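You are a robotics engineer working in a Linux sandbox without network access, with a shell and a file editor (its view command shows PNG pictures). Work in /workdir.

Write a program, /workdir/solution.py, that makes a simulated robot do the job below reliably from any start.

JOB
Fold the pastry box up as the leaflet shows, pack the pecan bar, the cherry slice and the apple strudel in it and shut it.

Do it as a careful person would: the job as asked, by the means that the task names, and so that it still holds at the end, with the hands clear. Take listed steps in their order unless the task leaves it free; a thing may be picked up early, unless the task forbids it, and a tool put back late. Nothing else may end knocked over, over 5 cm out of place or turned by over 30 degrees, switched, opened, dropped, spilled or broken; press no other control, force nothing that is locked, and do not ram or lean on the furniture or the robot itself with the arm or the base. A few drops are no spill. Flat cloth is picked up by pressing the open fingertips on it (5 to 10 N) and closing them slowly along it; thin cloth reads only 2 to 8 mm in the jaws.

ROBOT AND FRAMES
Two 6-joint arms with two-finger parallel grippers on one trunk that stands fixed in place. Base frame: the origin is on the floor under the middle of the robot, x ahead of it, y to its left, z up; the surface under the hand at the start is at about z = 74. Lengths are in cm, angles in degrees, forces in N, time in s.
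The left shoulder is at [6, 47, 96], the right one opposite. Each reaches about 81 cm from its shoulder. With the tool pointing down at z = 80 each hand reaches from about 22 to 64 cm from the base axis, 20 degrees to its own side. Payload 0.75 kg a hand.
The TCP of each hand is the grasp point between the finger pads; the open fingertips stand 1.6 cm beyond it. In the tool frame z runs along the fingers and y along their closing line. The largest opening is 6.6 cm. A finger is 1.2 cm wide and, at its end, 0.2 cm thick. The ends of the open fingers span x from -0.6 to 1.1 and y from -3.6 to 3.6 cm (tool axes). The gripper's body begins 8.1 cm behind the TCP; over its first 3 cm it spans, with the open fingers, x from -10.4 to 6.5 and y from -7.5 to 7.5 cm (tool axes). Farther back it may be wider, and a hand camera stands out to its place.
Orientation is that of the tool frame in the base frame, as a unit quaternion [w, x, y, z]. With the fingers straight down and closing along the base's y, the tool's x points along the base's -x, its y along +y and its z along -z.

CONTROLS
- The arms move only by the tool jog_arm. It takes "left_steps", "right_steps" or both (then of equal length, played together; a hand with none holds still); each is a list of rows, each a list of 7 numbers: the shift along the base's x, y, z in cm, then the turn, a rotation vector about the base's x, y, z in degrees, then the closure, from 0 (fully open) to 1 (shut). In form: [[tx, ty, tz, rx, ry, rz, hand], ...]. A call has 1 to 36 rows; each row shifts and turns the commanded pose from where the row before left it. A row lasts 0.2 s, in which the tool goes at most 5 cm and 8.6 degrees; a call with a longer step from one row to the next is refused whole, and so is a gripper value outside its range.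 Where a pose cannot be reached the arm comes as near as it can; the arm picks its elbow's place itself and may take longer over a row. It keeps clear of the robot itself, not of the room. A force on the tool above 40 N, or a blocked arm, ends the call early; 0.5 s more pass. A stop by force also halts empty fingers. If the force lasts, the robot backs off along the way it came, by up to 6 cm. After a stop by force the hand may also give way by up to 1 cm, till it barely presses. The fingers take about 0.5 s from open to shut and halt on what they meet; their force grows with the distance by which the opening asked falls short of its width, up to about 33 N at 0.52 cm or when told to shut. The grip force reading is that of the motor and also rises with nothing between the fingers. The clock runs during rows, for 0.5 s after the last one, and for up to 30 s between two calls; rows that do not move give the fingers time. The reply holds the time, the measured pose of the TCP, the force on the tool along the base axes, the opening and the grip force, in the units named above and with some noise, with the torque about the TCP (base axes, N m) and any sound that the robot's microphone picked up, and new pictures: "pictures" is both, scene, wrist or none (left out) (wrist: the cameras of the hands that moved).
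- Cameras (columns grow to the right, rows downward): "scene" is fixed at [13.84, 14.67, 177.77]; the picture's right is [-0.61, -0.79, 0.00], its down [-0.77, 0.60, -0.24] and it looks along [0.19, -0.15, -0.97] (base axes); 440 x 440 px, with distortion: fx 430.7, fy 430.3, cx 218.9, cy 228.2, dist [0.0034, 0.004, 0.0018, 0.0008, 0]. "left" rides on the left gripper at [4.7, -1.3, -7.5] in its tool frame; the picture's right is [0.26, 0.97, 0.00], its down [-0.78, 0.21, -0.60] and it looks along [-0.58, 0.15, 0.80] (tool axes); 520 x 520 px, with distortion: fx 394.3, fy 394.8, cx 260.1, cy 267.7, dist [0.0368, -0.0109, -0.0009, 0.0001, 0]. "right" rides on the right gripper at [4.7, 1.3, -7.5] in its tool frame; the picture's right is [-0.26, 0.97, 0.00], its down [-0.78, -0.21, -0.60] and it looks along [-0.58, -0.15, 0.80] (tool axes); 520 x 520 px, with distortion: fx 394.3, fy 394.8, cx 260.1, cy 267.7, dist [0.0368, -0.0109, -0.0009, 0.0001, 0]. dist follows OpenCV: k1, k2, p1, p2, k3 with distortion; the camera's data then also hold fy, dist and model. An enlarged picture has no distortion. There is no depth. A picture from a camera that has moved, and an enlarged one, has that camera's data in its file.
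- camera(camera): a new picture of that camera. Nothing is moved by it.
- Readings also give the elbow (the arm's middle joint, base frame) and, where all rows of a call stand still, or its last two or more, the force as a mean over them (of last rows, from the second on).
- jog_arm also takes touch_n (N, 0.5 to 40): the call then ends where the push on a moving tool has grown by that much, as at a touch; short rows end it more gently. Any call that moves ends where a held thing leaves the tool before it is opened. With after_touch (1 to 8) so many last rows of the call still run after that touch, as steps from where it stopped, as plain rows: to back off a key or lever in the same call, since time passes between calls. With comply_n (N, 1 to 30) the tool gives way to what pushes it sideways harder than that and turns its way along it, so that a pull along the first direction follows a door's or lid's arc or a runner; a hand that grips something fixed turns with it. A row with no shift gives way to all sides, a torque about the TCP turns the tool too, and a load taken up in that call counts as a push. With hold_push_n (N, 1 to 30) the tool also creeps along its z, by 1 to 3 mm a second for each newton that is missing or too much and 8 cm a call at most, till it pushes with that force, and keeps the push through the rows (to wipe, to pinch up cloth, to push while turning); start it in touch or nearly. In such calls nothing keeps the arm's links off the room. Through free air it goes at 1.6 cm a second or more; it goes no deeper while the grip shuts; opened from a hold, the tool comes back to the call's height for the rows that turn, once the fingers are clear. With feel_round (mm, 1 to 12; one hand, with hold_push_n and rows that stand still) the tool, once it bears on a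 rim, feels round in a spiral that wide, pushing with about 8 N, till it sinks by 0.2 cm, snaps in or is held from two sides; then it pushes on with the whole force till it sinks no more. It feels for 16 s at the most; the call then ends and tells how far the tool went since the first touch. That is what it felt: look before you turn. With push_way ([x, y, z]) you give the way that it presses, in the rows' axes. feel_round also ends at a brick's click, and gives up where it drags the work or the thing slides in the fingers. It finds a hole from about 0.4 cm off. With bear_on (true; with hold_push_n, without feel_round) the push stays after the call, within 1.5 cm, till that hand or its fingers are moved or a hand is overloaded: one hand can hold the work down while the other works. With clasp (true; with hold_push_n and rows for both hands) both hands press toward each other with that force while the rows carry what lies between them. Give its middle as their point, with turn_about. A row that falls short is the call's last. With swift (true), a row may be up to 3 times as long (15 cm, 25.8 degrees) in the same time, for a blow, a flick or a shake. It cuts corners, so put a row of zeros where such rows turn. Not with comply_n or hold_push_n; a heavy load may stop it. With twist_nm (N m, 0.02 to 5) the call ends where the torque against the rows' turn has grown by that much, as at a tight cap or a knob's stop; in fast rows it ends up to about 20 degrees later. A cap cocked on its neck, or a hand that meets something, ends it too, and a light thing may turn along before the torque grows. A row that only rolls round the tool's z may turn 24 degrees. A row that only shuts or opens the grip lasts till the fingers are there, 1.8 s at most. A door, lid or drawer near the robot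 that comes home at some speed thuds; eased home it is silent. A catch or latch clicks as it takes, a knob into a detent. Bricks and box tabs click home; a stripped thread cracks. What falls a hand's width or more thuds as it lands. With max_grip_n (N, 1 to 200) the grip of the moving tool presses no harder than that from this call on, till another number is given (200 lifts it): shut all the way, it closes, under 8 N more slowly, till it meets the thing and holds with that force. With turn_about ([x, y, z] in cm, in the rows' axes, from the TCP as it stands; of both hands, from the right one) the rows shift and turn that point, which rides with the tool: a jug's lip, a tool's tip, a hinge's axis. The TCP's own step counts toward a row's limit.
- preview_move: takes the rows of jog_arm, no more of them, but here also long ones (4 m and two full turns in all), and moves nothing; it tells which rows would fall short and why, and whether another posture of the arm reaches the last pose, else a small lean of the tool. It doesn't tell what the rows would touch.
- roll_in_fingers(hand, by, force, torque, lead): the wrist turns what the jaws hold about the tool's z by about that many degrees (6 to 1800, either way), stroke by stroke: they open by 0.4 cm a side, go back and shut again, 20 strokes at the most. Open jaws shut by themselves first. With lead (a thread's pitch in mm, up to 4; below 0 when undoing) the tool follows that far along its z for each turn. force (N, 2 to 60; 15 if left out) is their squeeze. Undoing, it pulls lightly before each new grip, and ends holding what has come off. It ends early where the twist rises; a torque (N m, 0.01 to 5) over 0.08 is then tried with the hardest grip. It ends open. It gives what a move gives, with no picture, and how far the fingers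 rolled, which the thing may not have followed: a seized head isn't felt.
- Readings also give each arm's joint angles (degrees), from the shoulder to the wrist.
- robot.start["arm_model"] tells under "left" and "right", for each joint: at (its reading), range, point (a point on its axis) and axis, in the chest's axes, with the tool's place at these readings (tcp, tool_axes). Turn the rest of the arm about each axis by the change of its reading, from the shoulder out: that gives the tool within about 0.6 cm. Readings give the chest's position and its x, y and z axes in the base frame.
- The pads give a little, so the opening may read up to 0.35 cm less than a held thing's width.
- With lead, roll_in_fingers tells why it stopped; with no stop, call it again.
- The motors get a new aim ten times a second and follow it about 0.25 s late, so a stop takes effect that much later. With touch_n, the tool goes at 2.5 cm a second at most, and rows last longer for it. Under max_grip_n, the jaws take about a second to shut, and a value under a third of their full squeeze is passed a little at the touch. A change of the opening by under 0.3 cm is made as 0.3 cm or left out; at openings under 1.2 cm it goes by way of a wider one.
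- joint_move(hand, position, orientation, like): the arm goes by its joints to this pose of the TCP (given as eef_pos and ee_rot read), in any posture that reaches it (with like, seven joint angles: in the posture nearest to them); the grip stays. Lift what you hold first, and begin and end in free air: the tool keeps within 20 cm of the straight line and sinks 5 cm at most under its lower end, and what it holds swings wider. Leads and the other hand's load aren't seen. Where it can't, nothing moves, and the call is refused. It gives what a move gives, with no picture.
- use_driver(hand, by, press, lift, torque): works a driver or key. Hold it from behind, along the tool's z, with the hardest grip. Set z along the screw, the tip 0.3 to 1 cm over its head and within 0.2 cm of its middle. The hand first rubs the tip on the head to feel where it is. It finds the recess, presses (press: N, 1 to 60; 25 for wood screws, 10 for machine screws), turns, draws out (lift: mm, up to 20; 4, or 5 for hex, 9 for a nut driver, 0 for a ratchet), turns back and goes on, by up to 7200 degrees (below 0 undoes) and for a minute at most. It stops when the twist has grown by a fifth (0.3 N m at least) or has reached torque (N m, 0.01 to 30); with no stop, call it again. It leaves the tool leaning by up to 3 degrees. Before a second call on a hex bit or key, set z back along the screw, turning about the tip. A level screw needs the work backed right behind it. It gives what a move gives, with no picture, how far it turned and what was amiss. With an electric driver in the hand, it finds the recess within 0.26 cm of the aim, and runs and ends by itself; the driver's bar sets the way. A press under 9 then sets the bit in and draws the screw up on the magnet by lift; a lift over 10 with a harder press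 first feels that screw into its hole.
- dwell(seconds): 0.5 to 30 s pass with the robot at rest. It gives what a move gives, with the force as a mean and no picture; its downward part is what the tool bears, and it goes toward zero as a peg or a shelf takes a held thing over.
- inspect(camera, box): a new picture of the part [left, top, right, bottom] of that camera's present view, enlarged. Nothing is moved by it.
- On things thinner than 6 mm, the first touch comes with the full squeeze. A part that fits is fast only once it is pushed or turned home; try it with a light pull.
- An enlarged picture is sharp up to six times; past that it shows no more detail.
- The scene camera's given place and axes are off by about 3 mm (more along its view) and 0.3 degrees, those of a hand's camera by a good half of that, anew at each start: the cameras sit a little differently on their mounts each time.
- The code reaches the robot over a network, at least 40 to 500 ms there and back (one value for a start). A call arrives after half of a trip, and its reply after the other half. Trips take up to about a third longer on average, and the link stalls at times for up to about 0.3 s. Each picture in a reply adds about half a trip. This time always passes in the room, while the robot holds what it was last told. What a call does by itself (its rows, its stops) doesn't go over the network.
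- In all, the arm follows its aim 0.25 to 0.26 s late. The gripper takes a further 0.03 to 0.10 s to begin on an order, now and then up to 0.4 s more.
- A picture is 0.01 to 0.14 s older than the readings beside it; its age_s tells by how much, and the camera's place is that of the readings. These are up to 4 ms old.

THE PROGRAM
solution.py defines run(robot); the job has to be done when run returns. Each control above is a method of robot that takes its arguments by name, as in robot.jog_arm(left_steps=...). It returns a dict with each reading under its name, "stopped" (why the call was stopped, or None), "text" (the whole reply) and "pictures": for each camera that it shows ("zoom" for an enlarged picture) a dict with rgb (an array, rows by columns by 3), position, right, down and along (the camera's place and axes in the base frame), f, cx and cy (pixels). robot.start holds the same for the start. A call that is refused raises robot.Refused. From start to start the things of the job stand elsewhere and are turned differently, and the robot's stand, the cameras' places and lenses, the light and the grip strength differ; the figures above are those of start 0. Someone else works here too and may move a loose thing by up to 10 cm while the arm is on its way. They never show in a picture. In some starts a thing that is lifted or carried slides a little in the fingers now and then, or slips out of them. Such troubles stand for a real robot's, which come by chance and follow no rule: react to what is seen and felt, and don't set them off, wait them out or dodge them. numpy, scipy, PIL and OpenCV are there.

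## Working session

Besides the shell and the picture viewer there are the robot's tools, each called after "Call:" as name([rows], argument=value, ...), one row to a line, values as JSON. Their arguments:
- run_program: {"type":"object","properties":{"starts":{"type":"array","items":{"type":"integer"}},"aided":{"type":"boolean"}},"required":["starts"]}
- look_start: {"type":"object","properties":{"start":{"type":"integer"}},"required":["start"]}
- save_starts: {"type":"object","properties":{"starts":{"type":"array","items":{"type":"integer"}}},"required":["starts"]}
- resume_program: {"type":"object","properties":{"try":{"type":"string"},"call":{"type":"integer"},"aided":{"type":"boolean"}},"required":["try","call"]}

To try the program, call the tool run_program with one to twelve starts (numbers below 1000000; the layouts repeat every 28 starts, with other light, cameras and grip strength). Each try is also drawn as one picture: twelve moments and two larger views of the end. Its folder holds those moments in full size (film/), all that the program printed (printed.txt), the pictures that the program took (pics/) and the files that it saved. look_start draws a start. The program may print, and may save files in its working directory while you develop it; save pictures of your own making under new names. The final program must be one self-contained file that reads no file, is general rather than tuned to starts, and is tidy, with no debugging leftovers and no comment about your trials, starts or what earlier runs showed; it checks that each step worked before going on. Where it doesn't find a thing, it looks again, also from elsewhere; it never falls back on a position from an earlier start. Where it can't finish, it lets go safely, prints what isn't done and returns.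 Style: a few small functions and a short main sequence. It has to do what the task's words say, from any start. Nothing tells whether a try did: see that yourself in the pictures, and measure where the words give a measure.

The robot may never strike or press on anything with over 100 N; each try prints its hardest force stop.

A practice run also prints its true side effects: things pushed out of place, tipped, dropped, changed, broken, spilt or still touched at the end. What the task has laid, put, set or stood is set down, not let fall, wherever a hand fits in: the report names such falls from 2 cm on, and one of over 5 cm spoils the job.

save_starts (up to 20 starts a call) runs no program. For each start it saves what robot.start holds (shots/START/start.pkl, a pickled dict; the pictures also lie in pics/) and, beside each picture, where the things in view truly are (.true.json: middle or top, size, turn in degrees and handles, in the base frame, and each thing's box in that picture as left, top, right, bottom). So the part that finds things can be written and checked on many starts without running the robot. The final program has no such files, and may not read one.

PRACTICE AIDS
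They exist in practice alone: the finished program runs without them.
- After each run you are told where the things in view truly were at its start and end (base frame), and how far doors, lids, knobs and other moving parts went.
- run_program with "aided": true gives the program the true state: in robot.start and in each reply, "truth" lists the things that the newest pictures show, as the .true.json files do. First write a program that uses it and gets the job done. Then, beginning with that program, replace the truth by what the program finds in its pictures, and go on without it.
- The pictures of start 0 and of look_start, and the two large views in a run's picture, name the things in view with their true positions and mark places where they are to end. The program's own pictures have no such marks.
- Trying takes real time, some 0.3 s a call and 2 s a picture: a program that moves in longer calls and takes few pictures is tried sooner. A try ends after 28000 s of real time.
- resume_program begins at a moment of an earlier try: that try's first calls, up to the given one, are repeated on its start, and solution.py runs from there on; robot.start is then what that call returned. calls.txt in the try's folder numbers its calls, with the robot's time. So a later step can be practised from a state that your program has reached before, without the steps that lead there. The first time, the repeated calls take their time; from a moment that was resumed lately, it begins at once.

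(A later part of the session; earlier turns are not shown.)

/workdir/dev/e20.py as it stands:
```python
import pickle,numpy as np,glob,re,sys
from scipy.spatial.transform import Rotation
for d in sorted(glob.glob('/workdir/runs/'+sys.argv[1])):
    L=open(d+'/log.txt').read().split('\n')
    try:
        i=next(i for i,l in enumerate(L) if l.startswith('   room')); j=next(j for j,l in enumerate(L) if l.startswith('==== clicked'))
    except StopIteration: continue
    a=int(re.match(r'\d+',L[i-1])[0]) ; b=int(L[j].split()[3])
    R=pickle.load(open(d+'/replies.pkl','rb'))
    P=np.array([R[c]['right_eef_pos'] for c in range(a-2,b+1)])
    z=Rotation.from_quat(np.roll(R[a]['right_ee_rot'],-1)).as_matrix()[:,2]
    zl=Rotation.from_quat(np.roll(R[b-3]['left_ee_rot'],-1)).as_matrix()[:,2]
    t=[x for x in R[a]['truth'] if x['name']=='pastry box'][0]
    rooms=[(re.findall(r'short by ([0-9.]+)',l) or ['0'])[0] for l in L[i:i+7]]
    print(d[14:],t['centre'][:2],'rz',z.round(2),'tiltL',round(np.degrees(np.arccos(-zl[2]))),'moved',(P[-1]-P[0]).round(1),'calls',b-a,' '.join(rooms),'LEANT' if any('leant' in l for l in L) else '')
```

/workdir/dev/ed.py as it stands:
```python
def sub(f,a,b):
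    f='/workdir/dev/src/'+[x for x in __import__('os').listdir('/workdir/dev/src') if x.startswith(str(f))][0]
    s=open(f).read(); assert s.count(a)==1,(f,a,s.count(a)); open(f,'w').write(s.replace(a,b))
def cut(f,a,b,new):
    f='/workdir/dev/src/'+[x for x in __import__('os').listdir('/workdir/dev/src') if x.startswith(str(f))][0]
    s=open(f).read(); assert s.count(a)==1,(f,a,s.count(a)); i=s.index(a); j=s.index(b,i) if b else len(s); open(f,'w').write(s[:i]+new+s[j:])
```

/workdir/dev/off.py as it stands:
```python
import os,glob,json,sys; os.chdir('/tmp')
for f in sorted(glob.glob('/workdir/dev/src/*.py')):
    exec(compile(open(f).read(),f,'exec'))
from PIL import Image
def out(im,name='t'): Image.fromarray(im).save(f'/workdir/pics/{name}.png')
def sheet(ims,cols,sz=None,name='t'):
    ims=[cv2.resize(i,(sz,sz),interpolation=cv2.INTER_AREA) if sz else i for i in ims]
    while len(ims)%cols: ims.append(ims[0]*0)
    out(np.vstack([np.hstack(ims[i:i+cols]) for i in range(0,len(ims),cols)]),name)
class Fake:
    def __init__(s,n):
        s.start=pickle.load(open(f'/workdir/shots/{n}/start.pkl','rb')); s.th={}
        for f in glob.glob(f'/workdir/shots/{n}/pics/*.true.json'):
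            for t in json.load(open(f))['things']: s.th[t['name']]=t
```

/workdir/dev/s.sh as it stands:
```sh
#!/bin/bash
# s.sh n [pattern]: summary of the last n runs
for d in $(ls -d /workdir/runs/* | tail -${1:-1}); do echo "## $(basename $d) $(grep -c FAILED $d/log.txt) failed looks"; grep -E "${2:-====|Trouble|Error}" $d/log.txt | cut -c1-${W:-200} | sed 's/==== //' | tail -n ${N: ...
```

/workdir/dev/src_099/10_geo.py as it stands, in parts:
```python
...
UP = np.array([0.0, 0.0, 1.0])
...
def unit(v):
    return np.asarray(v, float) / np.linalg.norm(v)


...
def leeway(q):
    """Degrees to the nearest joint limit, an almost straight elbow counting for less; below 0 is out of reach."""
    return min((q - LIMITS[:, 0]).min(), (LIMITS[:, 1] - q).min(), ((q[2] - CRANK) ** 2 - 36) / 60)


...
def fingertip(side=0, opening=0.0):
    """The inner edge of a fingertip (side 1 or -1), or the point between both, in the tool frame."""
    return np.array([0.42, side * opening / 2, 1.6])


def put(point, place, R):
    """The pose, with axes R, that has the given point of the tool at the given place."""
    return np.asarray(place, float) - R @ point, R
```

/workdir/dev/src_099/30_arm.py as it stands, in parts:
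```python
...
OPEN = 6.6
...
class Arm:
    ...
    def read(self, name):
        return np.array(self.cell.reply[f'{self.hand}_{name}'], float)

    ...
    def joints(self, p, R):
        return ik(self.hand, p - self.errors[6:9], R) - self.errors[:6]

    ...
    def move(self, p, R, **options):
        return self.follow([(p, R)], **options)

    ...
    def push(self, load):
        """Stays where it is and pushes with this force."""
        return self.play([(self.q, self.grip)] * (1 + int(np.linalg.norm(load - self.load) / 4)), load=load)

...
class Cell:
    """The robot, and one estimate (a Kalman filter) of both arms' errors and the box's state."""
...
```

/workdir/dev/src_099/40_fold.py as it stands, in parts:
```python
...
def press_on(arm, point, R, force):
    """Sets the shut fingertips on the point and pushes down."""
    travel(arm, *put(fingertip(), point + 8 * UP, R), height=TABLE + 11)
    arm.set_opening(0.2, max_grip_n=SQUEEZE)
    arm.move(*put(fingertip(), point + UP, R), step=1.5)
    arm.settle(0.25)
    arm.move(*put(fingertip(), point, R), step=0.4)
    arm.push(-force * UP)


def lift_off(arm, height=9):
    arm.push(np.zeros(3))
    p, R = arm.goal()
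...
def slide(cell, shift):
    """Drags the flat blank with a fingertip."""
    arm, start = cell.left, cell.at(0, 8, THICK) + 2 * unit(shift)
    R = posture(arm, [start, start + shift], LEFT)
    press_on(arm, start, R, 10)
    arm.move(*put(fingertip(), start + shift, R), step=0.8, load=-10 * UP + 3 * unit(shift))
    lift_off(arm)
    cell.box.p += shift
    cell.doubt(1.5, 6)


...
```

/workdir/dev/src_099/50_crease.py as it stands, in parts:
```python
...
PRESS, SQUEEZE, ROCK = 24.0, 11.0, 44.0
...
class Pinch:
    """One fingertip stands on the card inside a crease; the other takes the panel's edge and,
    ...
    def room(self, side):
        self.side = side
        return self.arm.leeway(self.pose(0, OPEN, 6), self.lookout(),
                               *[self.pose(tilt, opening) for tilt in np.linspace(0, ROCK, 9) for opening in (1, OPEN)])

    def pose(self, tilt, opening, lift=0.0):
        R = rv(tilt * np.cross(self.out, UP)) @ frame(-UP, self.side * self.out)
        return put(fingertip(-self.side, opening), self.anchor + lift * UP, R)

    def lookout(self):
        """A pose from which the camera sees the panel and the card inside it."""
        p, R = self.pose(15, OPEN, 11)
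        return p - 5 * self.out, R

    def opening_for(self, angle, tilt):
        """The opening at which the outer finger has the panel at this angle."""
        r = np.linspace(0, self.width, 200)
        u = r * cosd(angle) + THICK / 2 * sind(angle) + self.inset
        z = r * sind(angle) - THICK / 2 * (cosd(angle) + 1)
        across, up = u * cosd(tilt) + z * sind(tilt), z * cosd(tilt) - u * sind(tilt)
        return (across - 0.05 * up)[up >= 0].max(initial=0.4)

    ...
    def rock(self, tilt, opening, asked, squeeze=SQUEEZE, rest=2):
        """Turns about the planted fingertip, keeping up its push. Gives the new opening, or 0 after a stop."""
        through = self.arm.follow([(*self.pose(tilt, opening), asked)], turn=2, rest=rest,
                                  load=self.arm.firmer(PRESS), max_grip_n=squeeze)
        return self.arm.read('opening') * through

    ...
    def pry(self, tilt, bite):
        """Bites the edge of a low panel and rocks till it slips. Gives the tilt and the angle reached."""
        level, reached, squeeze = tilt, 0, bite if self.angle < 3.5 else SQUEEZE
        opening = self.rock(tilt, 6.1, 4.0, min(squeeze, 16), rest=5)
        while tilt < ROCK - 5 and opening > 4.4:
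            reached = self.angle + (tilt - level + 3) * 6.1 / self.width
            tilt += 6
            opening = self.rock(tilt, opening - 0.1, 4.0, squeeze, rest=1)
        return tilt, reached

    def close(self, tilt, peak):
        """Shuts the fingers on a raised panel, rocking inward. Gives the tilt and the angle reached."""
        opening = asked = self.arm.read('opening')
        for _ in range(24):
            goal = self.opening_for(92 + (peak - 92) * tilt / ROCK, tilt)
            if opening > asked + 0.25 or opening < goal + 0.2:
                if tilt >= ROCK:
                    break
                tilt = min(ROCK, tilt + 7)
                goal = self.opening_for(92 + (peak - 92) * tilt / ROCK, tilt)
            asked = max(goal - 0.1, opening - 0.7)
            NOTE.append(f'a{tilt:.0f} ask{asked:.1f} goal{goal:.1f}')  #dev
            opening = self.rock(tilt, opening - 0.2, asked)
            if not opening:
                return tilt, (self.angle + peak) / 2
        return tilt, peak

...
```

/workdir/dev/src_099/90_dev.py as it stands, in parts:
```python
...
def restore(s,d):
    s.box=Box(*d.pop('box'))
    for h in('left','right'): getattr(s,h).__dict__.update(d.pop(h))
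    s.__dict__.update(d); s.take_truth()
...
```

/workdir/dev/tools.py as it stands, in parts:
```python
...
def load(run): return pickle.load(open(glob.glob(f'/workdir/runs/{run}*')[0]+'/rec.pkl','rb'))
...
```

```bash
cd /workdir/dev; W=150 N=8 ./s.sh 12 'TROUBLE|GAVE|Error|skipped|==== end|leant'
```

```text
## 100_start103 0 failed looks
end call 850 t 1489.3 front=89.3 top=87.4 inner=91.7 back=90.6 lid=91.6 flap=91.2 left=89.4 LFE=89.6 LBE=92.8 LW=87.6 right=89.4 RFE=89.6 RBE=92.
## 100_start69 0 failed looks
skipped call 429 t=836.0 front=90.6 top=57.8 inner=121.5 left=87.6 LFE=89.9 LBE=93.5 right=87.6 RFE=89.9 RBE=93.3 @38.1,11.4,0
end call 946 t 1832.2 front=89.4 top=86.6 inner=92.5 back=90.7 lid=91.6 flap=90.5 left=89.5 LFE=89.6 LBE=94.0 LW=87.6 right=89.5 RFE=89.6 RBE=93.
## 100_start75 0 failed looks
skipped call 424 t=788.1 front=90.6 top=57.7 inner=121.6 left=87.6 LFE=89.9 LBE=93.8 right=87.6 RFE=89.9 RBE=93.4 @39.0,12.0,0
end call 940 t 1702.7 front=89.4 top=85.1 inner=93.9 back=90.9 lid=90.6 flap=93.7 left=89.4 LFE=89.6 LBE=98.7 LW=87.6 right=89.4 RFE=89.6 RBE=98.
## 100_start85 0 failed looks
skipped call 456 t=928.9 front=90.6 top=58.0 inner=121.3 left=87.6 LFE=89.9 LBE=94.3 right=87.6 RFE=89.9 RBE=93.5 @38.1,9.6,-1
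TROUBLE 985 the lid is stuck Traceback (most recent call last):|  File "solution.py", line 1684, in attempt|    return step(cell)|  File "solutio
end call 1047 t 2125.5 front=89.4 top=82.6 inner=96.4 back=90.6 lid=91.6 flap=93.0 left=89.5 LFE=89.6 LBE=94.3 LW=87.6 right=89.5 RFE=89.6 RBE=93
## 100_start86 0 failed looks
skipped call 429 t=795.9 front=90.6 top=56.8 inner=122.0 left=87.5 LFE=90.0 LBE=93.5 right=87.5 RFE=90.0 RBE=93.2 @38.5,9.5,0
end call 908 t 1664.9 front=89.4 top=85.1 inner=94.0 back=90.6 lid=91.6 flap=92.1 left=89.5 LFE=89.6 LBE=93.4 LW=87.6 right=89.5 RFE=89.6 RBE=93.
## 100_start87 0 failed looks
end call 894 t 1552.9 front=89.3 top=88.4 inner=90.7 back=90.6 lid=91.6 flap=92.1 left=89.4 LFE=89.6 LBE=92.2 LW=87.6 right=89.5 RFE=89.6 RBE=93.
## 100_start88 1 failed looks
end call 906 t 1720.9 front=89.4 top=86.8 inner=92.3 back=90.7 lid=91.6 flap=91.8 left=89.5 LFE=89.6 LBE=94.1 LW=87.6 right=89.5 RFE=89.6 RBE=93.
## 100_start89 0 failed looks
TROUBLE 140 the left hand cannot reach  "solution.py", line 1026, in rock|    through = self.arm.follow([(*self.pose(tilt, opening), asked)], tur
end call 983 t 1936.0 front=89.4 top=85.7 inner=93.4 back=90.7 lid=91.6 flap=94.3 left=89.5 LFE=89.6 LBE=93.5 LW=87.6 right=89.5 RFE=89.6 RBE=93.
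## 100_start90 1 failed looks
skipped call 480 t=964.7 front=90.6 top=57.8 inner=121.4 left=87.7 LFE=89.9 LBE=93.1 right=87.7 RFE=89.9 RBE=93.8 @39.4,9.6,1
end call 985 t 1957.3 front=89.4 top=86.6 inner=92.5 back=90.9 lid=91.4 flap=92.0 left=89.7 LFE=89.6 LBE=99.2 LW=87.6 right=89.7 RFE=89.6 RBE=99.
## 100_start91 1 failed looks
skipped call 447 t=798.4 front=90.7 top=48.9 inner=125.4 left=89.4 LFE=90.0 LBE=93.5 right=89.4 RFE=90.0 RBE=93.6 @38.7,9.2,0
end call 940 t 1665.9 front=89.4 top=86.6 inner=92.5 back=90.8 lid=91.4 flap=93.7 left=89.7 LFE=89.6 LBE=98.5 LW=87.6 right=89.7 RFE=89.6 RBE=98.
## 100_start96 0 failed looks
skipped call 398 t=854.8 front=90.6 top=57.7 inner=121.5 left=87.7 LFE=89.9 LBE=93.9 right=87.6 RFE=89.9 RBE=95.2 @38.7,10.2,0
end call 961 t 2026.4 front=89.4 top=85.6 inner=93.4 back=90.7 lid=91.6 flap=93.0 left=89.5 LFE=89.6 LBE=94.4 LW=87.6 right=89.5 RFE=89.6 RBE=95.
## 100_start97 0 failed looks
skipped call 432 t=882.8 front=90.6 top=57.7 inner=121.6 left=87.6 LFE=90.0 LBE=94.9 right=87.6 RFE=90.0 RBE=93.7 @38.7,11.3,1
end call 928 t 1888.7 front=89.4 top=86.9 inner=92.2 back=90.8 lid=91.4 flap=93.1 left=89.7 LFE=89.6 LBE=98.3 LW=87.6 right=89.6 RFE=89.6 RBE=98.
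```

```bash
cd /workdir; python3 dev/e20.py '100_*'; for d in runs/100_*; do echo "$(basename $d): $(grep -E 'passed its limit|blocked' $d/log.txt | cut -c1-110 | tr '\n' '|')"; done
```

```text
100_start103 [39.3, 12.0] rz [ 0.24  0.07 -0.97] tiltL 38 moved [ 0.  -0.1  0. ] calls 24 1.0 0 0 0 0 0 2.1 
100_start69 [38.2, 11.0] rz [ 0.08  0.08 -0.99] tiltL 36 moved [ 0.1 -0.2 -0.2] calls 27 1.6 0.8 0 0 0 0 2.1 
100_start75 [39.3, 11.4] rz [ 0.21  0.05 -0.98] tiltL 35 moved [ 0.   0.1 -0.1] calls 31 1.8 0.5 0 0 0 0 2.8 
100_start85 [38.4, 9.3] rz [ 0.02  0.08 -1.  ] tiltL 40 moved [0.1 0.  0. ] calls 29 0 0 0 0 0 0 0 
100_start86 [38.7, 9.3] rz [ 0.13  0.   -0.99] tiltL 40 moved [ 0.1 -0.  -0.2] calls 22 1.6 0 0 0 1.0 0.8 2.6 
100_start87 [38.9, 10.4] rz [ 0.07  0.12 -0.99] tiltL 32 moved [-0.   0.2 -0.3] calls 21 2.5 1.7 0.7 0 0 0 3.1 
100_start88 [39.3, 9.8] rz [ 0.11  0.08 -0.99] tiltL 39 moved [ 0.  -0.  -0.3] calls 20 0 0 0 0 0 0 0 
100_start89 [38.9, 9.4] rz [ 0.08  0.05 -1.  ] tiltL 41 moved [-0.1 -0.1 -0.2] calls 40 0 0 0 0 0 0 0 
100_start90 [39.5, 9.5] rz [ 0.13  0.06 -0.99] tiltL 38 moved [ 0.2 -0.1 -0.1] calls 26 0 0 0 0 0 0 0 
100_start91 [39.0, 9.0] rz [ 0.07  0.06 -1.  ] tiltL 38 moved [ 0.  -0.1 -0.2] calls 22 0 0 0 0 0 0 0 
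100_start96 [39.6, 9.3] rz [ 0.05  0.08 -1.  ] tiltL 42 moved [ 0.2 -0.1  0.1] calls 22 0 0 0 0 0 0 0 
100_start97 [39.0, 10.9] rz [ 0.14  0.11 -0.98] tiltL 42 moved [ 0.1  0.  -0.3] calls 18 0 0 0 0 0 0 0 
100_start103: 
100_start69: 632l -8.6,23.0,0.3 e-0.4,0.0,-0.2 F5,-2,-0 w5.88/0   @41.0,7.0,-8 stopped in row 2 (left hand): the force on t|
100_start75: 
100_start85: 295l -0.3,-14.3,2.1 e-0.3,0.5,-0.3 F-3,1,-0 w4.99/0  inner=16.6 stopped in row 2 (left hand): the force on the|
100_start86: 213l -0.1,-15.1,1.4 e-0.1,-0.9,0.0 F-2,1,0 w4.84/0   @37.0,15.7,-10 stopped in row 1 (left hand): the force on|
100_start87: 
100_start88: 557l 0.1,31.1,1.5 e0.1,0.4,-0.3 F1,-1,5 w4.79/0  flap=16.3 stopped in row 1 (left hand): the force on the tool|
100_start89: 
100_start90: 23l 1.9,7.3,0.8 e-7.7,3.0,0.5 F3,-4,4 w0.06/0   stopped in row 3 (left hand): the force on the tool passed its|37l 2.2,7.0,0.8 e-6.9,2.4,0.5 F6,-7,0 w0.22/1   @32.6,19.8,20 stopped in row 3 (left hand): the force on the t|55l 2.0,7.2,0.7 e-6.9,2.5,0.4 F5,-5,1 w0.25/0   stopped in row 3 (left hand): the force on the tool passed its|
100_start91: 
100_start96: 234l -0.2,-14.7,2.3 e-0.2,0.1,-0.1 F-2,1,5 w5.43/0  inner=15.6 stopped in row 2 (left hand): the force on the |
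100_start97: 271l 0.0,-14.6,2.3 e0.0,0.2,-0.1 F-0,0,5 w6.01/0  inner=27.8 stopped in row 2 (left hand): the force on the to|782l 6.4,23.1,1.4 e0.2,0.1,0.2 F-2,-0,1 w2.94/0 a43 ask2.9 goal3.0 RW=112.1 stopped in row 6 (left hand): the |
```

```bash
cd /workdir; sed -n '8,75p' runs/100_start90/log.txt | cut -c1-200 | grep -v spot | head -64
```

```text
10r -2.3,-16.1,13.5 e0.1,-0.0,0.4 F-9,-7,1 w6.61/0   
 11   look3 q=0.78 268 [268, 267, 267, 267] step [-0.1 -0.6  0.1 -0.3 -0.  -0.2] err [-0.1  0.3 -0.1] 
12r -14.2,-47.2,34.2 e-0.0,-0.0,-0.2 F1,-0,-4 w6.61/0   
14r -10.5,-38.9,19.2 e-0.0,-0.0,0.1 F-8,-3,-0 w6.61/0   
16r -21.4,-50.1,26.7 e0.0,-0.1,0.3 F6,1,2 w6.61/0   
==== get_bearings call 16 t=32.1  @31.8,20.1,21
17l 1.9,7.3,9.4 e0.0,0.1,-0.0 F1,-1,3 w6.61/0   
18l 1.9,7.4,8.3 e0.0,0.1,-0.0 F1,0,4 w6.61/0   
19l 1.8,7.5,8.0 e-0.1,0.2,-0.3 F2,-1,2 w0.08/0   
20l 1.8,7.4,1.2 e-0.1,0.1,-0.1 F-1,-1,3 w0.08/0   
21l 1.7,7.5,0.8 e-0.1,0.2,0.5 F-4,5,26 w0.00/0   
22l 1.7,7.5,0.8 e-0.1,0.2,0.5 F-2,4,37 w0.00/0   
23l 1.9,7.3,0.8 e-7.7,3.0,0.5 F3,-4,4 w0.06/0   stopped in row 3 (left hand): the force on the tool passed its limit at 42 N (the readings stopped in row 3 (left hand): the force on the tool passed it
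24l 1.9,7.3,0.8 e-0.0,0.0,-0.0 F4,-4,3 w0.06/0   
25l 1.7,7.6,9.7 e-0.2,0.3,-0.1 F-1,1,-5 w0.08/0   
26l -6.0,10.5,12.3 e-0.1,0.3,-0.1 F1,-1,-6 w0.08/0   
28l -2.5,4.2,23.3 e0.0,0.1,-0.1 F-5,8,-3 w0.08/0   
29l -2.5,4.2,23.4 e0.0,0.1,-0.0 F-0,0,2 w6.58/0   
 30   look4 q=0.72 148 [-15, 21, 20, 148] step [-0.  -0.  -0.1 -7.8 -0.4  0. ] err [ 0.2  0.  -0.3] 
31l 1.9,7.3,9.6 e0.0,0.0,0.2 F3,-6,-3 w6.58/0   
32l 1.8,7.4,8.2 e-0.1,0.2,-0.1 F0,0,4 w6.58/0   
33l 1.8,7.5,8.1 e-0.1,0.2,-0.2 F-2,0,2 w0.20/0   
34l 1.7,7.4,1.2 e-0.1,0.1,-0.1 F1,-2,3 w0.20/0   
35l 1.7,7.4,0.8 e-0.2,0.1,0.5 F-5,5,24 w0.14/0   
36l 1.7,7.4,0.7 e-0.1,0.1,0.4 F-4,5,33 w0.14/0   
37l 2.2,7.0,0.8 e-6.9,2.4,0.5 F6,-7,0 w0.22/1   @32.6,19.8,20 stopped in row 3 (left hand): the force on the tool passed its limit at 40 N (the readings stopped in row 3 (left hand): the force on the 
38l 2.1,7.1,0.8 e-0.0,0.0,-0.0 F6,-8,0 w0.22/0   
39l 1.7,7.3,9.6 e-0.4,0.2,-0.2 F-0,1,-6 w0.20/0   
40l -5.4,10.0,12.3 e-0.4,0.2,-0.1 F0,-0,-6 w0.20/0   
42l -2.4,4.2,23.2 e0.0,0.1,-0.2 F-6,8,-3 w0.20/0   
43l -2.5,4.2,23.3 e-0.0,0.1,-0.1 F-4,7,-3 w6.61/0   
   look FAILED 0.2 [-13, 25, 26, 26]
45l -3.3,8.0,27.3 e-0.0,-0.1,0.0 F6,-8,1 w6.61/0   
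 46   look6 q=0.80 190 [35, 33, 28, 27] step [-0.3  0.2 -0.3 -0.4 -0.2  0.2] err [0.2 0.2 0.5] 
47l -1.9,4.4,23.5 e0.0,0.1,0.1 F5,-9,1 w6.61/0   
 48   look7 q=0.78 211 [210, 211, 211, 210] step [-0.1 -0.1 -0.  -0.  -0.1  0.1] err [0.1 0.1 0.5] 
49l 1.8,7.4,9.4 e-0.1,0.1,0.0 F0,-1,4 w6.61/0   
50l 1.7,7.5,8.3 e-0.1,0.2,-0.0 F0,-1,4 w6.61/0   
51l 1.7,7.6,8.1 e-0.2,0.3,-0.2 F1,-1,1 w0.25/0   
52l 1.8,7.4,1.2 e-0.1,0.1,-0.1 F0,-2,3 w0.25/0   
53l 1.7,7.6,0.6 e-0.2,0.2,0.3 F-5,6,26 w0.17/0   
54l 1.7,7.5,0.6 e-0.2,0.2,0.3 F-5,7,36 w0.17/0   
55l 2.0,7.2,0.7 e-6.9,2.5,0.4 F5,-5,1 w0.25/0   stopped in row 3 (left hand): the force on the tool passed its limit at 40 N (the readings stopped in row 3 (left hand): the force on the tool passed it
56l 2.0,7.2,0.7 e0.0,0.0,0.0 F4,-5,1 w0.25/0   
57l 1.7,7.6,9.6 e-0.3,0.4,-0.0 F-0,0,-6 w0.25/0   
58l -5.3,10.1,12.3 e-0.2,0.3,-0.1 F0,0,-6 w0.25/0   
60l -2.4,4.2,23.3 e0.1,0.2,-0.1 F-6,8,-2 w0.25/0   
61l -2.4,4.1,23.4 e0.0,0.0,-0.1 F-4,6,-2 w6.58/0   
 62   look8 q=0.79 173 [-12, 173, 173, 27] step [-0.   0.  -0.3 -7.  -0.2  0.1] err [0.3 0.  0.3] 
63l 1.9,7.2,9.5 e0.0,-0.1,0.1 F5,-8,-3 w6.58/0   
64l 1.9,7.3,8.1 e-0.0,0.0,-0.2 F-0,-0,3 w6.58/0   
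65l 1.8,7.5,8.0 e-0.1,0.1,-0.3 F1,-3,1 w0.25/0   
66l 1.8,7.4,1.1 e-0.1,0.1,-0.2 F2,-2,3 w0.25/0   
67l 1.8,7.4,1.2 e-0.0,0.1,-0.1 F0,0,-7 w0.25/0   
68l 1.9,7.3,0.6 e0.0,-0.0,0.3 F-5,8,18 w0.22/0   
69l 1.9,7.2,0.6 e0.1,-0.1,0.3 F-4,6,25 w0.28/1   
70l 7.6,4.4,0.6 e-0.8,-0.5,0.3 F-12,7,20 w0.25/0   @38.8,18.8,18 
71l 7.8,4.3,0.6 e-0.6,-0.6,0.3 F-5,2,13 w0.25/1   
72l 8.5,5.1,9.3 e0.1,0.2,-0.0 F0,-0,-6 w0.25/0   
73l 2.0,7.6,12.4 e0.1,0.2,-0.0 F1,-1,-5 w0.25/0   
74l -2.4,4.3,23.3 e0.0,0.2,-0.1 F-5,9,-3 w0.25/0   
75l -2.3,4.3,23.4 e0.1,0.2,-0.0 F-2,4,0 w6.61/0   
 76   look9 q=0.80 200 [55, 200, 200, 200] step [-0.1 -0.1 -1.7 -0.7 -0.6  0. ] err [0.2 0.1 0.6] 
77l -4.8,0.1,12.2 e0.1,0.1,0.0 F2,-1,3 w6.61/0   
```

```bash
cd /workdir; grep -B24 -A22 "TROUBLE 140" runs/100_start89/log.txt | cut -c1-170; echo; awk '/==== clicked/,/==== fold_front/' runs/100_start85/log.txt | cut -c1-130
```

```text
118l -9.7,0.1,0.9 e-0.0,0.1,0.1 F4,-1,-2 w6.58/0   
119l -9.9,0.0,6.6 e-0.2,0.0,-0.2 F-0,0,-6 w6.60/0   
   expect left 76
120l -9.8,-0.0,12.3 e-0.1,-0.0,-0.2 F1,0,-4 w6.60/0   
121l -7.8,0.8,21.4 e-0.1,-0.0,-0.1 F-10,2,-2 w6.60/0   
122   look11 q=0.64 219 [25, 213, 213, 213] step [-0.  -0.1  0.4  1.1 -0.7  0. ] err [0.  0.2 0. ] 
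123l -2.9,0.0,12.1 e0.1,0.0,-0.0 F-9,2,1 w6.60/0   
124   look12 q=0.63 141 [141, 141, 141, 141] step [-0.  -0.   0.   0.1 -0.  -0. ] err [ 0.1  0.1 -0. ] 
125l -8.1,0.1,1.0 e0.1,0.1,-0.2 F-1,0,3 w6.60/0   
126l -8.2,0.0,0.9 e-0.0,0.0,-0.3 F10,-2,-6 w6.60/0   
127l -8.3,-0.0,1.2 e-0.1,-0.0,0.0 F7,-1,-5 w6.60/0   
128l -8.2,-0.1,0.4 e-0.0,-0.1,0.1 F-1,1,5 w6.59/0   
129l -8.2,-0.0,0.4 e0.0,-0.0,0.1 F-3,1,26 w6.56/0   
130l -8.2,-0.0,0.4 e0.0,-0.0,0.1 F-2,0,23 w6.54/0   
131l -7.8,-0.0,0.4 e0.2,-0.0,0.0 F-9,2,22 w5.75/0 a1 ask5.8 goal3.6  
132l -7.5,-0.0,0.4 e0.2,-0.0,0.1 F-9,1,23 w5.11/0 a1 ask5.0 goal3.6  
133l -7.2,-0.0,0.4 e0.2,-0.0,0.1 F-9,1,21 w4.37/0 a1 ask4.4 goal3.6 left=75.5 
134l -6.9,-0.0,0.4 e0.1,-0.0,0.1 F-5,-1,23 w3.70/2 a1 ask3.7 goal3.6 left=84.1 
135l -6.7,-0.1,0.7 e-0.1,-0.1,0.1 F-11,1,25 w3.49/3 a8 ask3.5 goal3.6 left=98.5 
136l -6.6,-0.1,0.9 e-0.1,-0.1,0.1 F-12,1,26 w3.40/0 a15 ask3.3 goal3.4 left=105.0 
137l -6.4,-0.1,1.0 e-0.0,-0.1,0.1 F-8,1,23 w3.16/2 a22 ask3.2 goal3.3 left=114.4 
138l -6.2,-0.1,1.1 e0.0,-0.1,0.1 F-8,1,25 w2.83/0 a29 ask2.9 goal3.0 left=124.8 
139l -5.9,-0.1,1.2 e0.0,-0.1,0.1 F-8,-0,22 w2.50/0 a36 ask2.6 goal2.7 left=132.6 
140l -5.9,-0.1,1.2 e-0.1,-0.1,0.2 F-11,0,15 w2.25/2 a43 ask2.3 goal2.4 left=134.8 
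==== TROUBLE 140 the left hand cannot reach  "solution.py", line 1026, in rock|    through = self.arm.follow([(*self.pose(tilt, opening), asked)], turn=2, rest=rest,|    
141r 13.0,-48.4,26.6 e-0.1,-0.2,0.2 F0,0,-0 w6.60/0 a44 ask2.3 goal2.4  
142r 13.0,-48.4,26.6 e-0.1,-0.2,0.2 F0,-0,0 w6.60/0   
143r 13.0,-48.3,31.5 e-0.1,-0.1,0.1 F0,1,-5 w6.60/0   
144r 13.1,-48.2,26.2 e-0.0,0.0,-0.2 F0,0,4 w6.60/0   
145l -5.8,-0.1,1.4 e-0.1,-0.1,0.3 F-15,2,6 w2.25/1  left=133.2 
146l -5.9,-0.1,1.7 e-0.2,-0.1,0.6 F6,0,6 w3.63/0  left=113.2 @43.6,13.6,-30 
147l -5.1,0.3,4.0 e-0.4,-0.1,-0.8 F2,-1,-5 w3.75/0  left=79.9 @45.2,12.9,-28 
148l -5.5,0.4,12.3 e-0.0,-0.2,-0.5 F19,-2,-3 w3.75/0   
149l -21.9,10.0,26.6 e-0.0,-0.1,0.2 F8,-1,3 w3.75/0   
150l -5.9,4.6,27.4 e-0.3,-0.0,0.0 F-12,1,-4 w3.75/0   
151l -5.8,4.6,27.4 e-0.3,-0.0,0.1 F-2,1,-1 w6.60/0   
152   look13 q=0.65 221 [4, 209, 208, 207] step [-0.1 -0.1  3.1  1.7 -1.1  0. ] err [-0.   0.1 -0. ] right=1±2(0)
153l -23.7,11.0,26.5 e-0.1,-0.1,0.1 F7,0,3 w6.60/0   
154r -1.5,-13.6,21.0 e-0.1,-0.2,-0.1 F-1,-13,-3 w6.60/0   
155   look14 q=0.73 250 [126, 127, 127, 126] step [ 0.  0.  0.  0.  0. -0.] err [0.  0.2 0. ] 
156r 8.1,-48.7,26.7 e-0.2,0.2,0.3 F4,5,1 w6.60/0   
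157l -8.9,3.1,12.6 e-0.0,0.1,0.2 F-8,1,1 w6.60/0   
158l -8.9,3.0,11.1 e-0.1,-0.0,0.2 F1,-1,2 w6.60/0   
159l -9.0,2.9,3.0 e-0.1,-0.1,0.1 F-3,1,2 w3.95/0   
160l -9.0,2.9,2.9 e-0.1,-0.1,0.0 F-3,1,2 w0.21/17  left=89.4 @44.5,13.1,-28 
161l -9.3,2.9,3.2 e-0.3,-0.1,-0.1 F3,-1,-6 w0.21/17   z74.3 tilt1 
162l -15.2,-1.3,3.3 e-0.0,-0.0,0.1 F9,-2,-4 w0.21/17  left=88.5 @38.6,14.2,-12 z74.4 tilt1 

==== clicked call 525 t=1071.7 front=89.6 top=80.3 inner=100.1 left=88.7 LFE=89.6 LBE=94.3 right=88.7 RFE=89.6 RBE=93.4 @38.4,9.3,
526r 2.7,-8.5,0.9 e0.1,-0.1,-0.0 F0,-1,0 w0.90/9   z74.8 tilt4 
527r 2.7,-8.5,0.8 e0.1,-0.1,-0.2 F6,7,-1 w3.00/0  top=78.7 
528r 2.7,-8.5,0.8 e0.1,-0.1,-0.2 F5,7,-1 w3.00/0   
529r 2.6,-8.6,7.3 e0.0,-0.2,-0.6 F2,2,-5 w3.00/0   
530l -9.7,24.4,26.4 e-0.4,0.1,-0.0 F3,-2,-2 w0.20/0   
532r 2.9,-8.3,7.8 e-0.0,-0.1,-0.3 F8,10,-3 w3.00/0   
533r 2.9,-8.3,7.7 e-0.1,-0.1,-0.4 F7,7,-3 w0.20/0   
534r 3.1,-8.2,6.5 e0.1,0.0,0.2 F-0,-0,3 w0.20/0   
535r 3.0,-8.2,6.2 e-0.0,0.0,-0.1 F1,2,3 w0.20/0   
536r 2.9,-8.2,5.1 e-0.1,0.0,0.0 F1,1,3 w0.20/1   
537r 2.9,-8.1,5.1 e-0.1,0.1,-0.0 F-1,0,8 w0.20/0  front=90.5 LFE=90.5 RFE=90.5 
538r 2.9,-8.2,5.1 e-0.1,0.1,-0.0 F-4,-5,14 w0.18/0  front=90.2 
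539r 2.9,-8.2,5.1 e-0.1,0.1,-0.0 F0,0,20 w0.18/0   
540r 2.9,-8.1,5.1 e-0.1,0.1,-0.0 F2,1,25 w0.18/0  front=90.6 top=79.3 inner=99.6 
541r 2.9,-8.1,5.1 e-0.1,0.1,-0.0 F4,5,26 w0.16/0  top=81.0 inner=98.5 
542r 2.9,-8.1,5.0 e-0.1,0.1,-0.1 F7,8,30 w0.18/0  top=83.0 inner=96.5 
543r 2.9,-8.2,5.1 e-0.1,0.1,-0.1 F-1,-1,31 w0.16/0  front=90.3 
544r 2.9,-8.2,5.0 e-0.1,0.1,-0.1 F6,8,33 w0.16/0   
545r 2.9,-8.2,5.1 e-0.1,0.1,-0.1 F-3,-5,31 w0.16/0   
546r 2.9,-8.2,5.0 e-0.1,0.1,-0.1 F-2,-2,32 w0.16/0   
547r 2.9,-8.2,5.0 e-0.1,0.1,-0.1 F-1,-2,32 w0.16/0   
548r 2.9,-8.1,5.0 e-0.1,0.1,-0.1 F-2,-3,32 w0.18/0   
549r 2.9,-8.2,5.0 e-0.1,0.1,-0.1 F-4,-6,5 w0.21/0  front=90.1 LFE=90.4 RFE=90.4 
550r 2.9,-8.2,7.2 e-0.1,0.0,-0.4 F7,9,-4 w0.20/0  front=89.4 top=82.8 LFE=89.6 RFE=89.6 
551r 2.9,-8.3,11.9 e-0.1,-0.0,-0.6 F2,1,-5 w0.20/0   
552r -9.3,-43.6,26.4 e-0.0,0.1,0.0 F6,3,1 w0.20/0   
==== fold_front call 552 t=1128.6 front=89.4 top=82.8 inner=96.2 left=88.9 LFE=89.6 LBE=94.2 right=88.9 RFE=89.6 RBE=93.4 @38.4,9.
```

```bash
cd /workdir; awk '/==== pack_pastries/,/TROUBLE/' runs/100_start85/log.txt | cut -c1-170 | tail -34; for d in runs/100_* runs/098_*; do echo -n "$(basename $d) "; awk '/==== raised/,0' $d/log.txt | grep -E '^[0-9]+l' | sed -n '5,7p' | grep -oE 'e[-0-9.,]+ |w[0-9.]+/[0-9]+|lid=[0-9.]+|RW=[0-9.]+' | tr '\n' ' '; echo; done
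```

```text
954r 0.2,-8.4,13.2 e0.2,-0.1,0.2 F5,2,-3 w0.20/0   
955r 0.2,-8.2,6.4 e0.2,0.0,0.4 F2,1,3 w0.20/0   
956r -0.1,-8.4,5.9 e-0.1,-0.1,-0.1 F-1,-2,3 w0.20/0   
957r -0.1,-8.4,5.1 e-0.1,-0.1,0.1 F-5,-5,6 w0.18/0   
958r -0.0,-8.4,5.0 e-0.0,-0.1,-0.0 F1,0,20 w0.01/0  front=89.9 LFE=89.9 RFE=90.2 
959l -4.8,23.1,27.1 e-0.1,0.1,-0.2 F-9,6,-4 w6.60/0   
960   look69 q=0.59 199 [198, 199, 198, 198] step [ 0.  -0.1 -0.   0.   0.1  0. ] err [0.6 0.3 0.8] top=89±1(83) inner=89±1(96) flap=95±0(93) LFE=88±1(90) RFE=89±1(90)
961l -7.6,22.3,10.7 e0.8,-0.1,3.0 F5,-0,-1 w6.60/0   
962l -8.0,22.5,7.6 e0.1,0.1,-0.0 F1,1,3 w6.60/0   
963l -8.1,22.5,7.3 e-0.0,0.1,-0.2 F-0,0,2 w3.60/0   
964l -7.9,22.4,1.9 e0.2,-0.0,0.1 F-4,0,5 w3.60/0   
965l -8.0,22.3,1.8 e0.1,-0.1,-0.0 F2,-2,3 w3.60/0   
966l -8.2,22.4,1.7 e-0.1,-0.0,-0.1 F0,1,4 w0.26/9  LW=86.2 
967l -8.1,9.6,13.5 e-0.0,0.4,-0.1 F-5,12,1 w0.24/8  lid=11.2 LFE=90.3 LW=85.7 
968l -8.4,9.2,13.5 e-0.3,0.0,-0.2 F-5,8,1 w4.04/0  back=16.1 
969l -8.4,9.2,13.5 e-0.3,0.0,-0.2 F-5,6,0 w4.04/0   
970l -8.5,9.2,17.0 e-0.4,0.1,-0.7 F1,-1,-6 w4.04/0   
==== raised call 970 t=1918.7 front=89.8 top=82.6 inner=96.4 back=16.1 lid=11.2 flap=93.0 left=88.8 LFE=90.3 LBE=94.0 LW=85.7 right=88.8 RFE=90.3 RBE=93.2 RW=66.9 @40.9,3
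971l 7.1,36.3,17.9 e-0.0,0.1,-0.2 F11,3,-3 w4.04/0   
972l 7.1,36.3,17.9 e-0.0,0.1,-0.1 F4,0,-3 w6.60/0   
973l 7.1,13.8,12.7 e0.0,6.5,4.1 F-4,2,-1 w6.60/0  lid=6.7 
974l 7.7,8.4,8.4 e0.5,0.9,-0.1 F-5,6,0 w6.60/0  back=90.7 lid=14.2 
975l 6.4,6.4,8.9 e0.7,0.6,0.1 F-6,6,1 w5.10/1  lid=15.9 RBE=93.6 RW=89.4 
976l 6.4,5.7,8.4 e0.7,0.9,0.1 F-12,10,5 w5.12/2  lid=26.6 
977l 6.4,5.6,8.4 e0.8,0.9,0.1 F1,5,4 w5.12/2  lid=27.0 
978l 6.3,5.6,8.3 e0.7,0.8,0.0 F-9,11,4 w5.12/1  lid=28.1 RW=90.9 
979l 6.1,5.3,8.1 e0.5,0.6,-0.2 F-8,11,4 w5.12/1  lid=32.2 RW=95.1 
980l 6.2,5.0,7.7 e0.4,0.9,-0.2 F-15,13,3 w5.14/3  lid=38.3 RBE=94.4 RW=91.1 
981l 6.8,4.6,7.6 e0.9,1.3,0.1 F3,8,10 w5.21/4  front=90.6 lid=42.6 LFE=90.9 RFE=90.9 RBE=99.9 RW=81.0 
982l 6.7,4.6,7.6 e1.1,1.4,0.1 F19,-2,4 w5.12/1  back=91.3 lid=42.2 RBE=107.9 RW=79.5 
983l 6.7,4.6,7.6 e1.3,1.4,0.1 F19,-2,6 w5.07/0  RBE=108.4 RW=78.4 
984l 6.7,4.7,7.6 e1.4,1.5,0.1 F19,-1,6 w5.05/0  lid=41.9 RW=77.7 
985l 6.7,4.7,7.6 e1.6,1.5,0.1 F12,4,7 w5.05/0  RW=77.4 
==== TROUBLE 985 the lid is stuck Traceback (most recent call last):|  File "solution.py", line 1684, in attempt|    return step(cell)|  File "solution.py", line 1634, in
100_start103 e0.5,0.6,0.2  w5.09/1 lid=14.2 RW=94.2 e0.5,0.8,0.2  w5.14/2 lid=24.4 RW=93.3 e0.5,0.6,0.1  w5.10/1 lid=28.0 RW=93.9 
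100_start69 e0.6,0.8,0.1  w5.12/1 lid=14.9 RW=97.1 e0.6,1.2,0.1  w5.16/2 lid=24.2 RW=96.0 e0.6,0.9,0.0  w5.16/2 lid=28.2 RW=96.7 
100_start75 e0.6,0.7,0.2  w5.10/1 lid=10.9 RW=104.4 e0.6,1.0,0.3  w5.15/2 lid=20.0 RW=103.2 e0.6,0.9,0.2  w5.15/2 lid=21.1 
100_start85 e0.7,0.6,0.1  w5.10/1 lid=15.9 RW=89.4 e0.7,0.9,0.1  w5.12/2 lid=26.6 e0.8,0.9,0.1  w5.12/2 lid=27.0 
100_start86 e0.5,0.7,0.3  w6.60/0 lid=14.2 e0.5,0.6,0.2  w5.10/2 lid=15.4 RW=94.8 e0.6,0.8,0.1  w5.13/2 lid=26.4 RW=93.2 
100_start87 e1.0,0.4,0.1  w5.08/0 lid=17.5 RW=88.1 e1.3,0.9,0.2  w5.12/2 lid=26.0 e1.2,0.7,-0.2  w5.10/1 lid=29.3 RW=92.2 
100_start88 e0.7,0.5,0.2  w6.59/0 lid=18.4 e0.5,0.2,0.2  w5.11/1 lid=20.2 RW=94.0 e0.5,0.5,0.2  w5.15/2 lid=29.9 RW=93.6 
100_start89 e0.5,0.7,0.3  w5.10/1 RW=96.3 e0.5,1.0,0.2  w5.14/3 lid=25.0 RW=95.6 e0.5,0.9,0.2  w5.15/2 lid=26.4 
100_start90 e0.8,0.8,0.3  w5.12/2 lid=7.2 RW=105.8 e0.9,1.1,0.3  w5.18/3 lid=17.2 e0.9,1.0,0.2  w5.15/3 lid=19.3 RW=107.0 
100_start91 e0.7,0.7,0.1  w5.12/2 lid=14.0 RW=91.8 e0.9,1.1,0.1  w5.08/2 lid=24.6 RW=90.6 e1.0,1.1,0.0  w5.08/2 lid=25.8 
100_start96 e0.5,0.6,0.3  w5.11/1 lid=17.5 RW=96.2 e0.4,0.8,0.3  w5.15/3 lid=28.3 e0.4,0.7,0.2  w5.13/2 lid=29.6 
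100_start97 e0.6,0.8,0.2  w5.11/1 lid=14.2 RW=94.5 e0.7,1.0,0.1  w5.16/2 lid=25.0 RW=93.5 e0.7,1.0,0.1  w5.15/2 lid=25.3 RW=93.2 
098_start29 e0.9,0.9,0.3  w5.17/1 lid=7.7 RW=104.1 e1.0,1.2,0.3  w5.23/2 lid=16.9 RW=104.8 e0.7,0.9,-0.1  w5.29/4 lid=22.6 RW=112.6 
098_start35 e0.8,0.7,-0.0  w5.12/1 lid=15.6 RW=91.9 e0.9,1.0,-0.1  w5.13/2 lid=26.4 RW=91.4 e0.9,0.9,-0.3  w5.12/1 lid=29.5 RW=93.3 
098_start51 e0.6,0.7,0.3  w6.59/0 lid=13.7 e0.6,0.5,0.3  w5.11/1 lid=15.6 RW=94.0 e0.6,0.7,0.2  w5.11/2 lid=25.9 RW=93.7 
098_start56 e0.7,1.0,0.1  w6.57/0 lid=13.5 e0.8,0.8,0.2  w5.12/1 lid=14.8 RW=89.4 e0.9,1.2,0.2  w5.12/2 lid=24.2 RW=88.6 
098_start57 e0.1,0.9,-0.1  w6.59/0 lid=7.4 e0.7,1.2,0.2  w5.18/2 lid=4.0 RW=110.3 e0.8,1.4,0.2  w5.22/3 lid=13.9 RW=109.7 
098_start60 e0.5,0.8,-0.1  w6.61/0 lid=15.1 e0.7,0.6,0.2  w5.11/0 lid=15.8 RW=91.8 e0.7,0.8,0.2  w5.14/2 lid=26.1 
098_start64 e0.8,0.6,-0.1  w6.55/0 lid=7.8 e1.2,0.9,-0.1  w5.10/2 lid=4.2 RW=103.3 e1.6,1.3,0.1  w5.14/3 lid=12.2 RW=105.2 
098_start65 e0.8,1.0,0.0  w6.60/0 lid=12.6 e1.0,1.0,0.0  w5.11/1 lid=11.5 RW=88.8 e1.3,1.3,-0.0  w5.13/1 lid=21.6 RW=88.5 
098_start68 e0.7,1.1,-0.0  w5.09/1 lid=10.9 RW=90.7 e0.8,1.6,0.0  w5.13/2 lid=19.8 e0.6,1.3,-0.4  w5.13/2 lid=25.2 RW=96.4 
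098_start69 
098_start75 
098_start76 e0.5,0.9,-0.2  w6.59/0 lid=14.9 e0.8,0.6,0.3  w5.11/1 lid=14.2 RW=95.4 e0.9,1.1,0.3  w5.11/2 lid=23.0 RW=95.0 
```

```bash
cd /workdir/dev; cp -r src src_100; python3 - <<'P'
from ed import *
sub(40,'''    """Sets the shut fingertips on the point and pushes down."""''','''    """Sets the shut fingertips on the point, or on what they meet just above it, and pushes down."""''')
sub(40,"""    arm.move(*put(fingertip(), point, R), step=0.4)
    arm.push(-force * UP)
""","""    arm.move(*put(fingertip(), point, R), step=0.4)
    early = arm.pose()[0][2] - arm.goal()[0][2]
    if early > 0.2:
        arm.move(*put(fingertip(), point + (early - 0.05) * UP, R))
    arm.push(-force * UP)
""")
sub(40,"""    arm.move(*put(fingertip(), start + shift, R), step=0.8, load=-10 * UP + 3 * unit(shift))
""","""    arm.move(arm.goal()[0] + shift, R, step=0.8, load=-10 * UP + 3 * unit(shift))
""")
sub(50,"""        return self.arm.leeway(self.pose(0, OPEN, 6), self.lookout(),""","""        return self.arm.leeway(self.pose(0, OPEN, 6), self.lookout(),""")
sub(50,"""    def pose(self, tilt, opening, lift=0.0):""","""    def farthest(self):
        \"\"\"How far the hand can rock.\"\"\"
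        return next((tilt for tilt in np.arange(ROCK, 30, -3)
                     if self.arm.leeway(self.pose(tilt, 1), self.pose(tilt, OPEN)) > 0.5), 30)

    def pose(self, tilt, opening, lift=0.0):""")
sub(50,"""        while tilt < ROCK - 5 and opening > 4.4:""","""        while tilt < self.farthest() - 5 and opening > 4.4:""")
cut(50,"""        opening = asked = self.arm.read('opening')
        for _ in range(24):""","""            asked = max(goal""","""        opening = asked = self.arm.read('opening')
        last = self.farthest()
        for _ in range(24):
            goal = self.opening_for(92 + (peak - 92) * tilt / last, tilt)
            if opening > asked + 0.25 or opening < goal + 0.2:
                if tilt >= last:
                    break
                tilt = min(last, tilt + 7)
                goal = self.opening_for(92 + (peak - 92) * tilt / last, tilt)
""")
P
sed -n 12,50p src/50_crease.py; python3 - <<'P'
import sys; sys.argv=['x']
exec(open('/workdir/dev/off.py').read())
import pickle
S=pickle.load(open('/workdir/runs/100_start89/snaps.pkl','rb')); Rp=pickle.load(open('/workdir/runs/100_start89/replies.pkl','rb'))
f=Fake(5); c=Cell(f); c.reply={**c.reply,**Rp[125]}; restore(c,pickle.loads(S[125]))
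p=Pinch(c,c.left,'left',0,4.5); print(p.side,p.room(p.side),p.farthest(),p.angle)
for t in (0,30,35,38,41,44): print(t,[c.left.joints(*p.pose(t,w)).round(0) for w in (1,6.6)],[round(c.left.leeway(p.pose(t,w)),1) for w in (1,6.6)])
P
```

```text
class Pinch:
    """One fingertip stands on the card inside a crease; the other takes the panel's edge and,
    as the hand rocks inward and shuts, carries it up and over."""

    def __init__(self, cell, arm, name, along, width):
        self.cell, self.arm, self.name, self.along, self.width = cell, arm, name, along, width
        self.aim()
        self.side = max((1, -1), key=self.room)

    def aim(self):
        parent, point, axis, _ = PANELS['top' if self.name == 'inner' else self.name]
        box = self.cell.box
        self.angle = angle = box.angles[self.name]
        self.out = box.R @ np.cross(UP, [*axis, 0])
        self.inset = min(OPEN - 0.45 - self.width * cosd(max(0, angle - 8)) - angle / 150, 0.85 * self.width)
        self.anchor = box.point([*(point + np.abs(axis) * self.along), THICK], parent) - self.inset * self.out

    def room(self, side):
        self.side = side
        return self.arm.leeway(self.pose(0, OPEN, 6), self.lookout(),
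                               *[self.pose(tilt, opening) for tilt in np.linspace(0, ROCK, 9) for opening in (1, OPEN)])

    def farthest(self):
        """How far the hand can rock."""
        return next((tilt for tilt in np.arange(ROCK, 30, -3)
                     if self.arm.leeway(self.pose(tilt, 1), self.pose(tilt, OPEN)) > 0.5), 30)

    def pose(self, tilt, opening, lift=0.0):
        R = rv(tilt * np.cross(self.out, UP)) @ frame(-UP, self.side * self.out)
        return put(fingertip(-self.side, opening), self.anchor + lift * UP, R)

    def lookout(self):
        """A pose from which the camera sees the panel and the card inside it."""
        p, R = self.pose(15, OPEN, 11)
        return p - 5 * self.out, R

    def opening_for(self, angle, tilt):
1 -3.910034909745818 41.0 69.04643251742512
0 [array([ 42.,  37.,  97.,   0.,  47., 101.]), array([ 43.,  33., 105.,   0.,  43., 102.])] [np.float64(33.5), np.float64(37.1)]
30 [array([40., 57., 60.,  5., 92., 98.]), array([40., 51., 71.,  5., 89., 98.])] [np.float64(12.6), np.float64(19.0)]
35 [array([ 40.,  62.,  52.,   6., 100.,  98.]), array([40., 55., 64.,  6., 96., 98.])] [np.float64(7.7), np.float64(14.8)]
38 [array([ 40.,  66.,  47.,   6., 106.,  98.]), array([ 40.,  58.,  59.,   6., 101.,  98.])] [np.float64(4.4), np.float64(12.0)]
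41 [array([ 39.,  69.,  40.,   6., 111.,  98.]), array([ 40.,  61.,  54.,   6., 106.,  98.])] [np.float64(0.6), np.float64(9.0)]
44 [array([ 39.,  74.,  33.,   7., 117.,  99.]), array([ 40.,  64.,  49.,   7., 111.,  98.])] [np.float64(-3.9), np.float64(5.8)]
```

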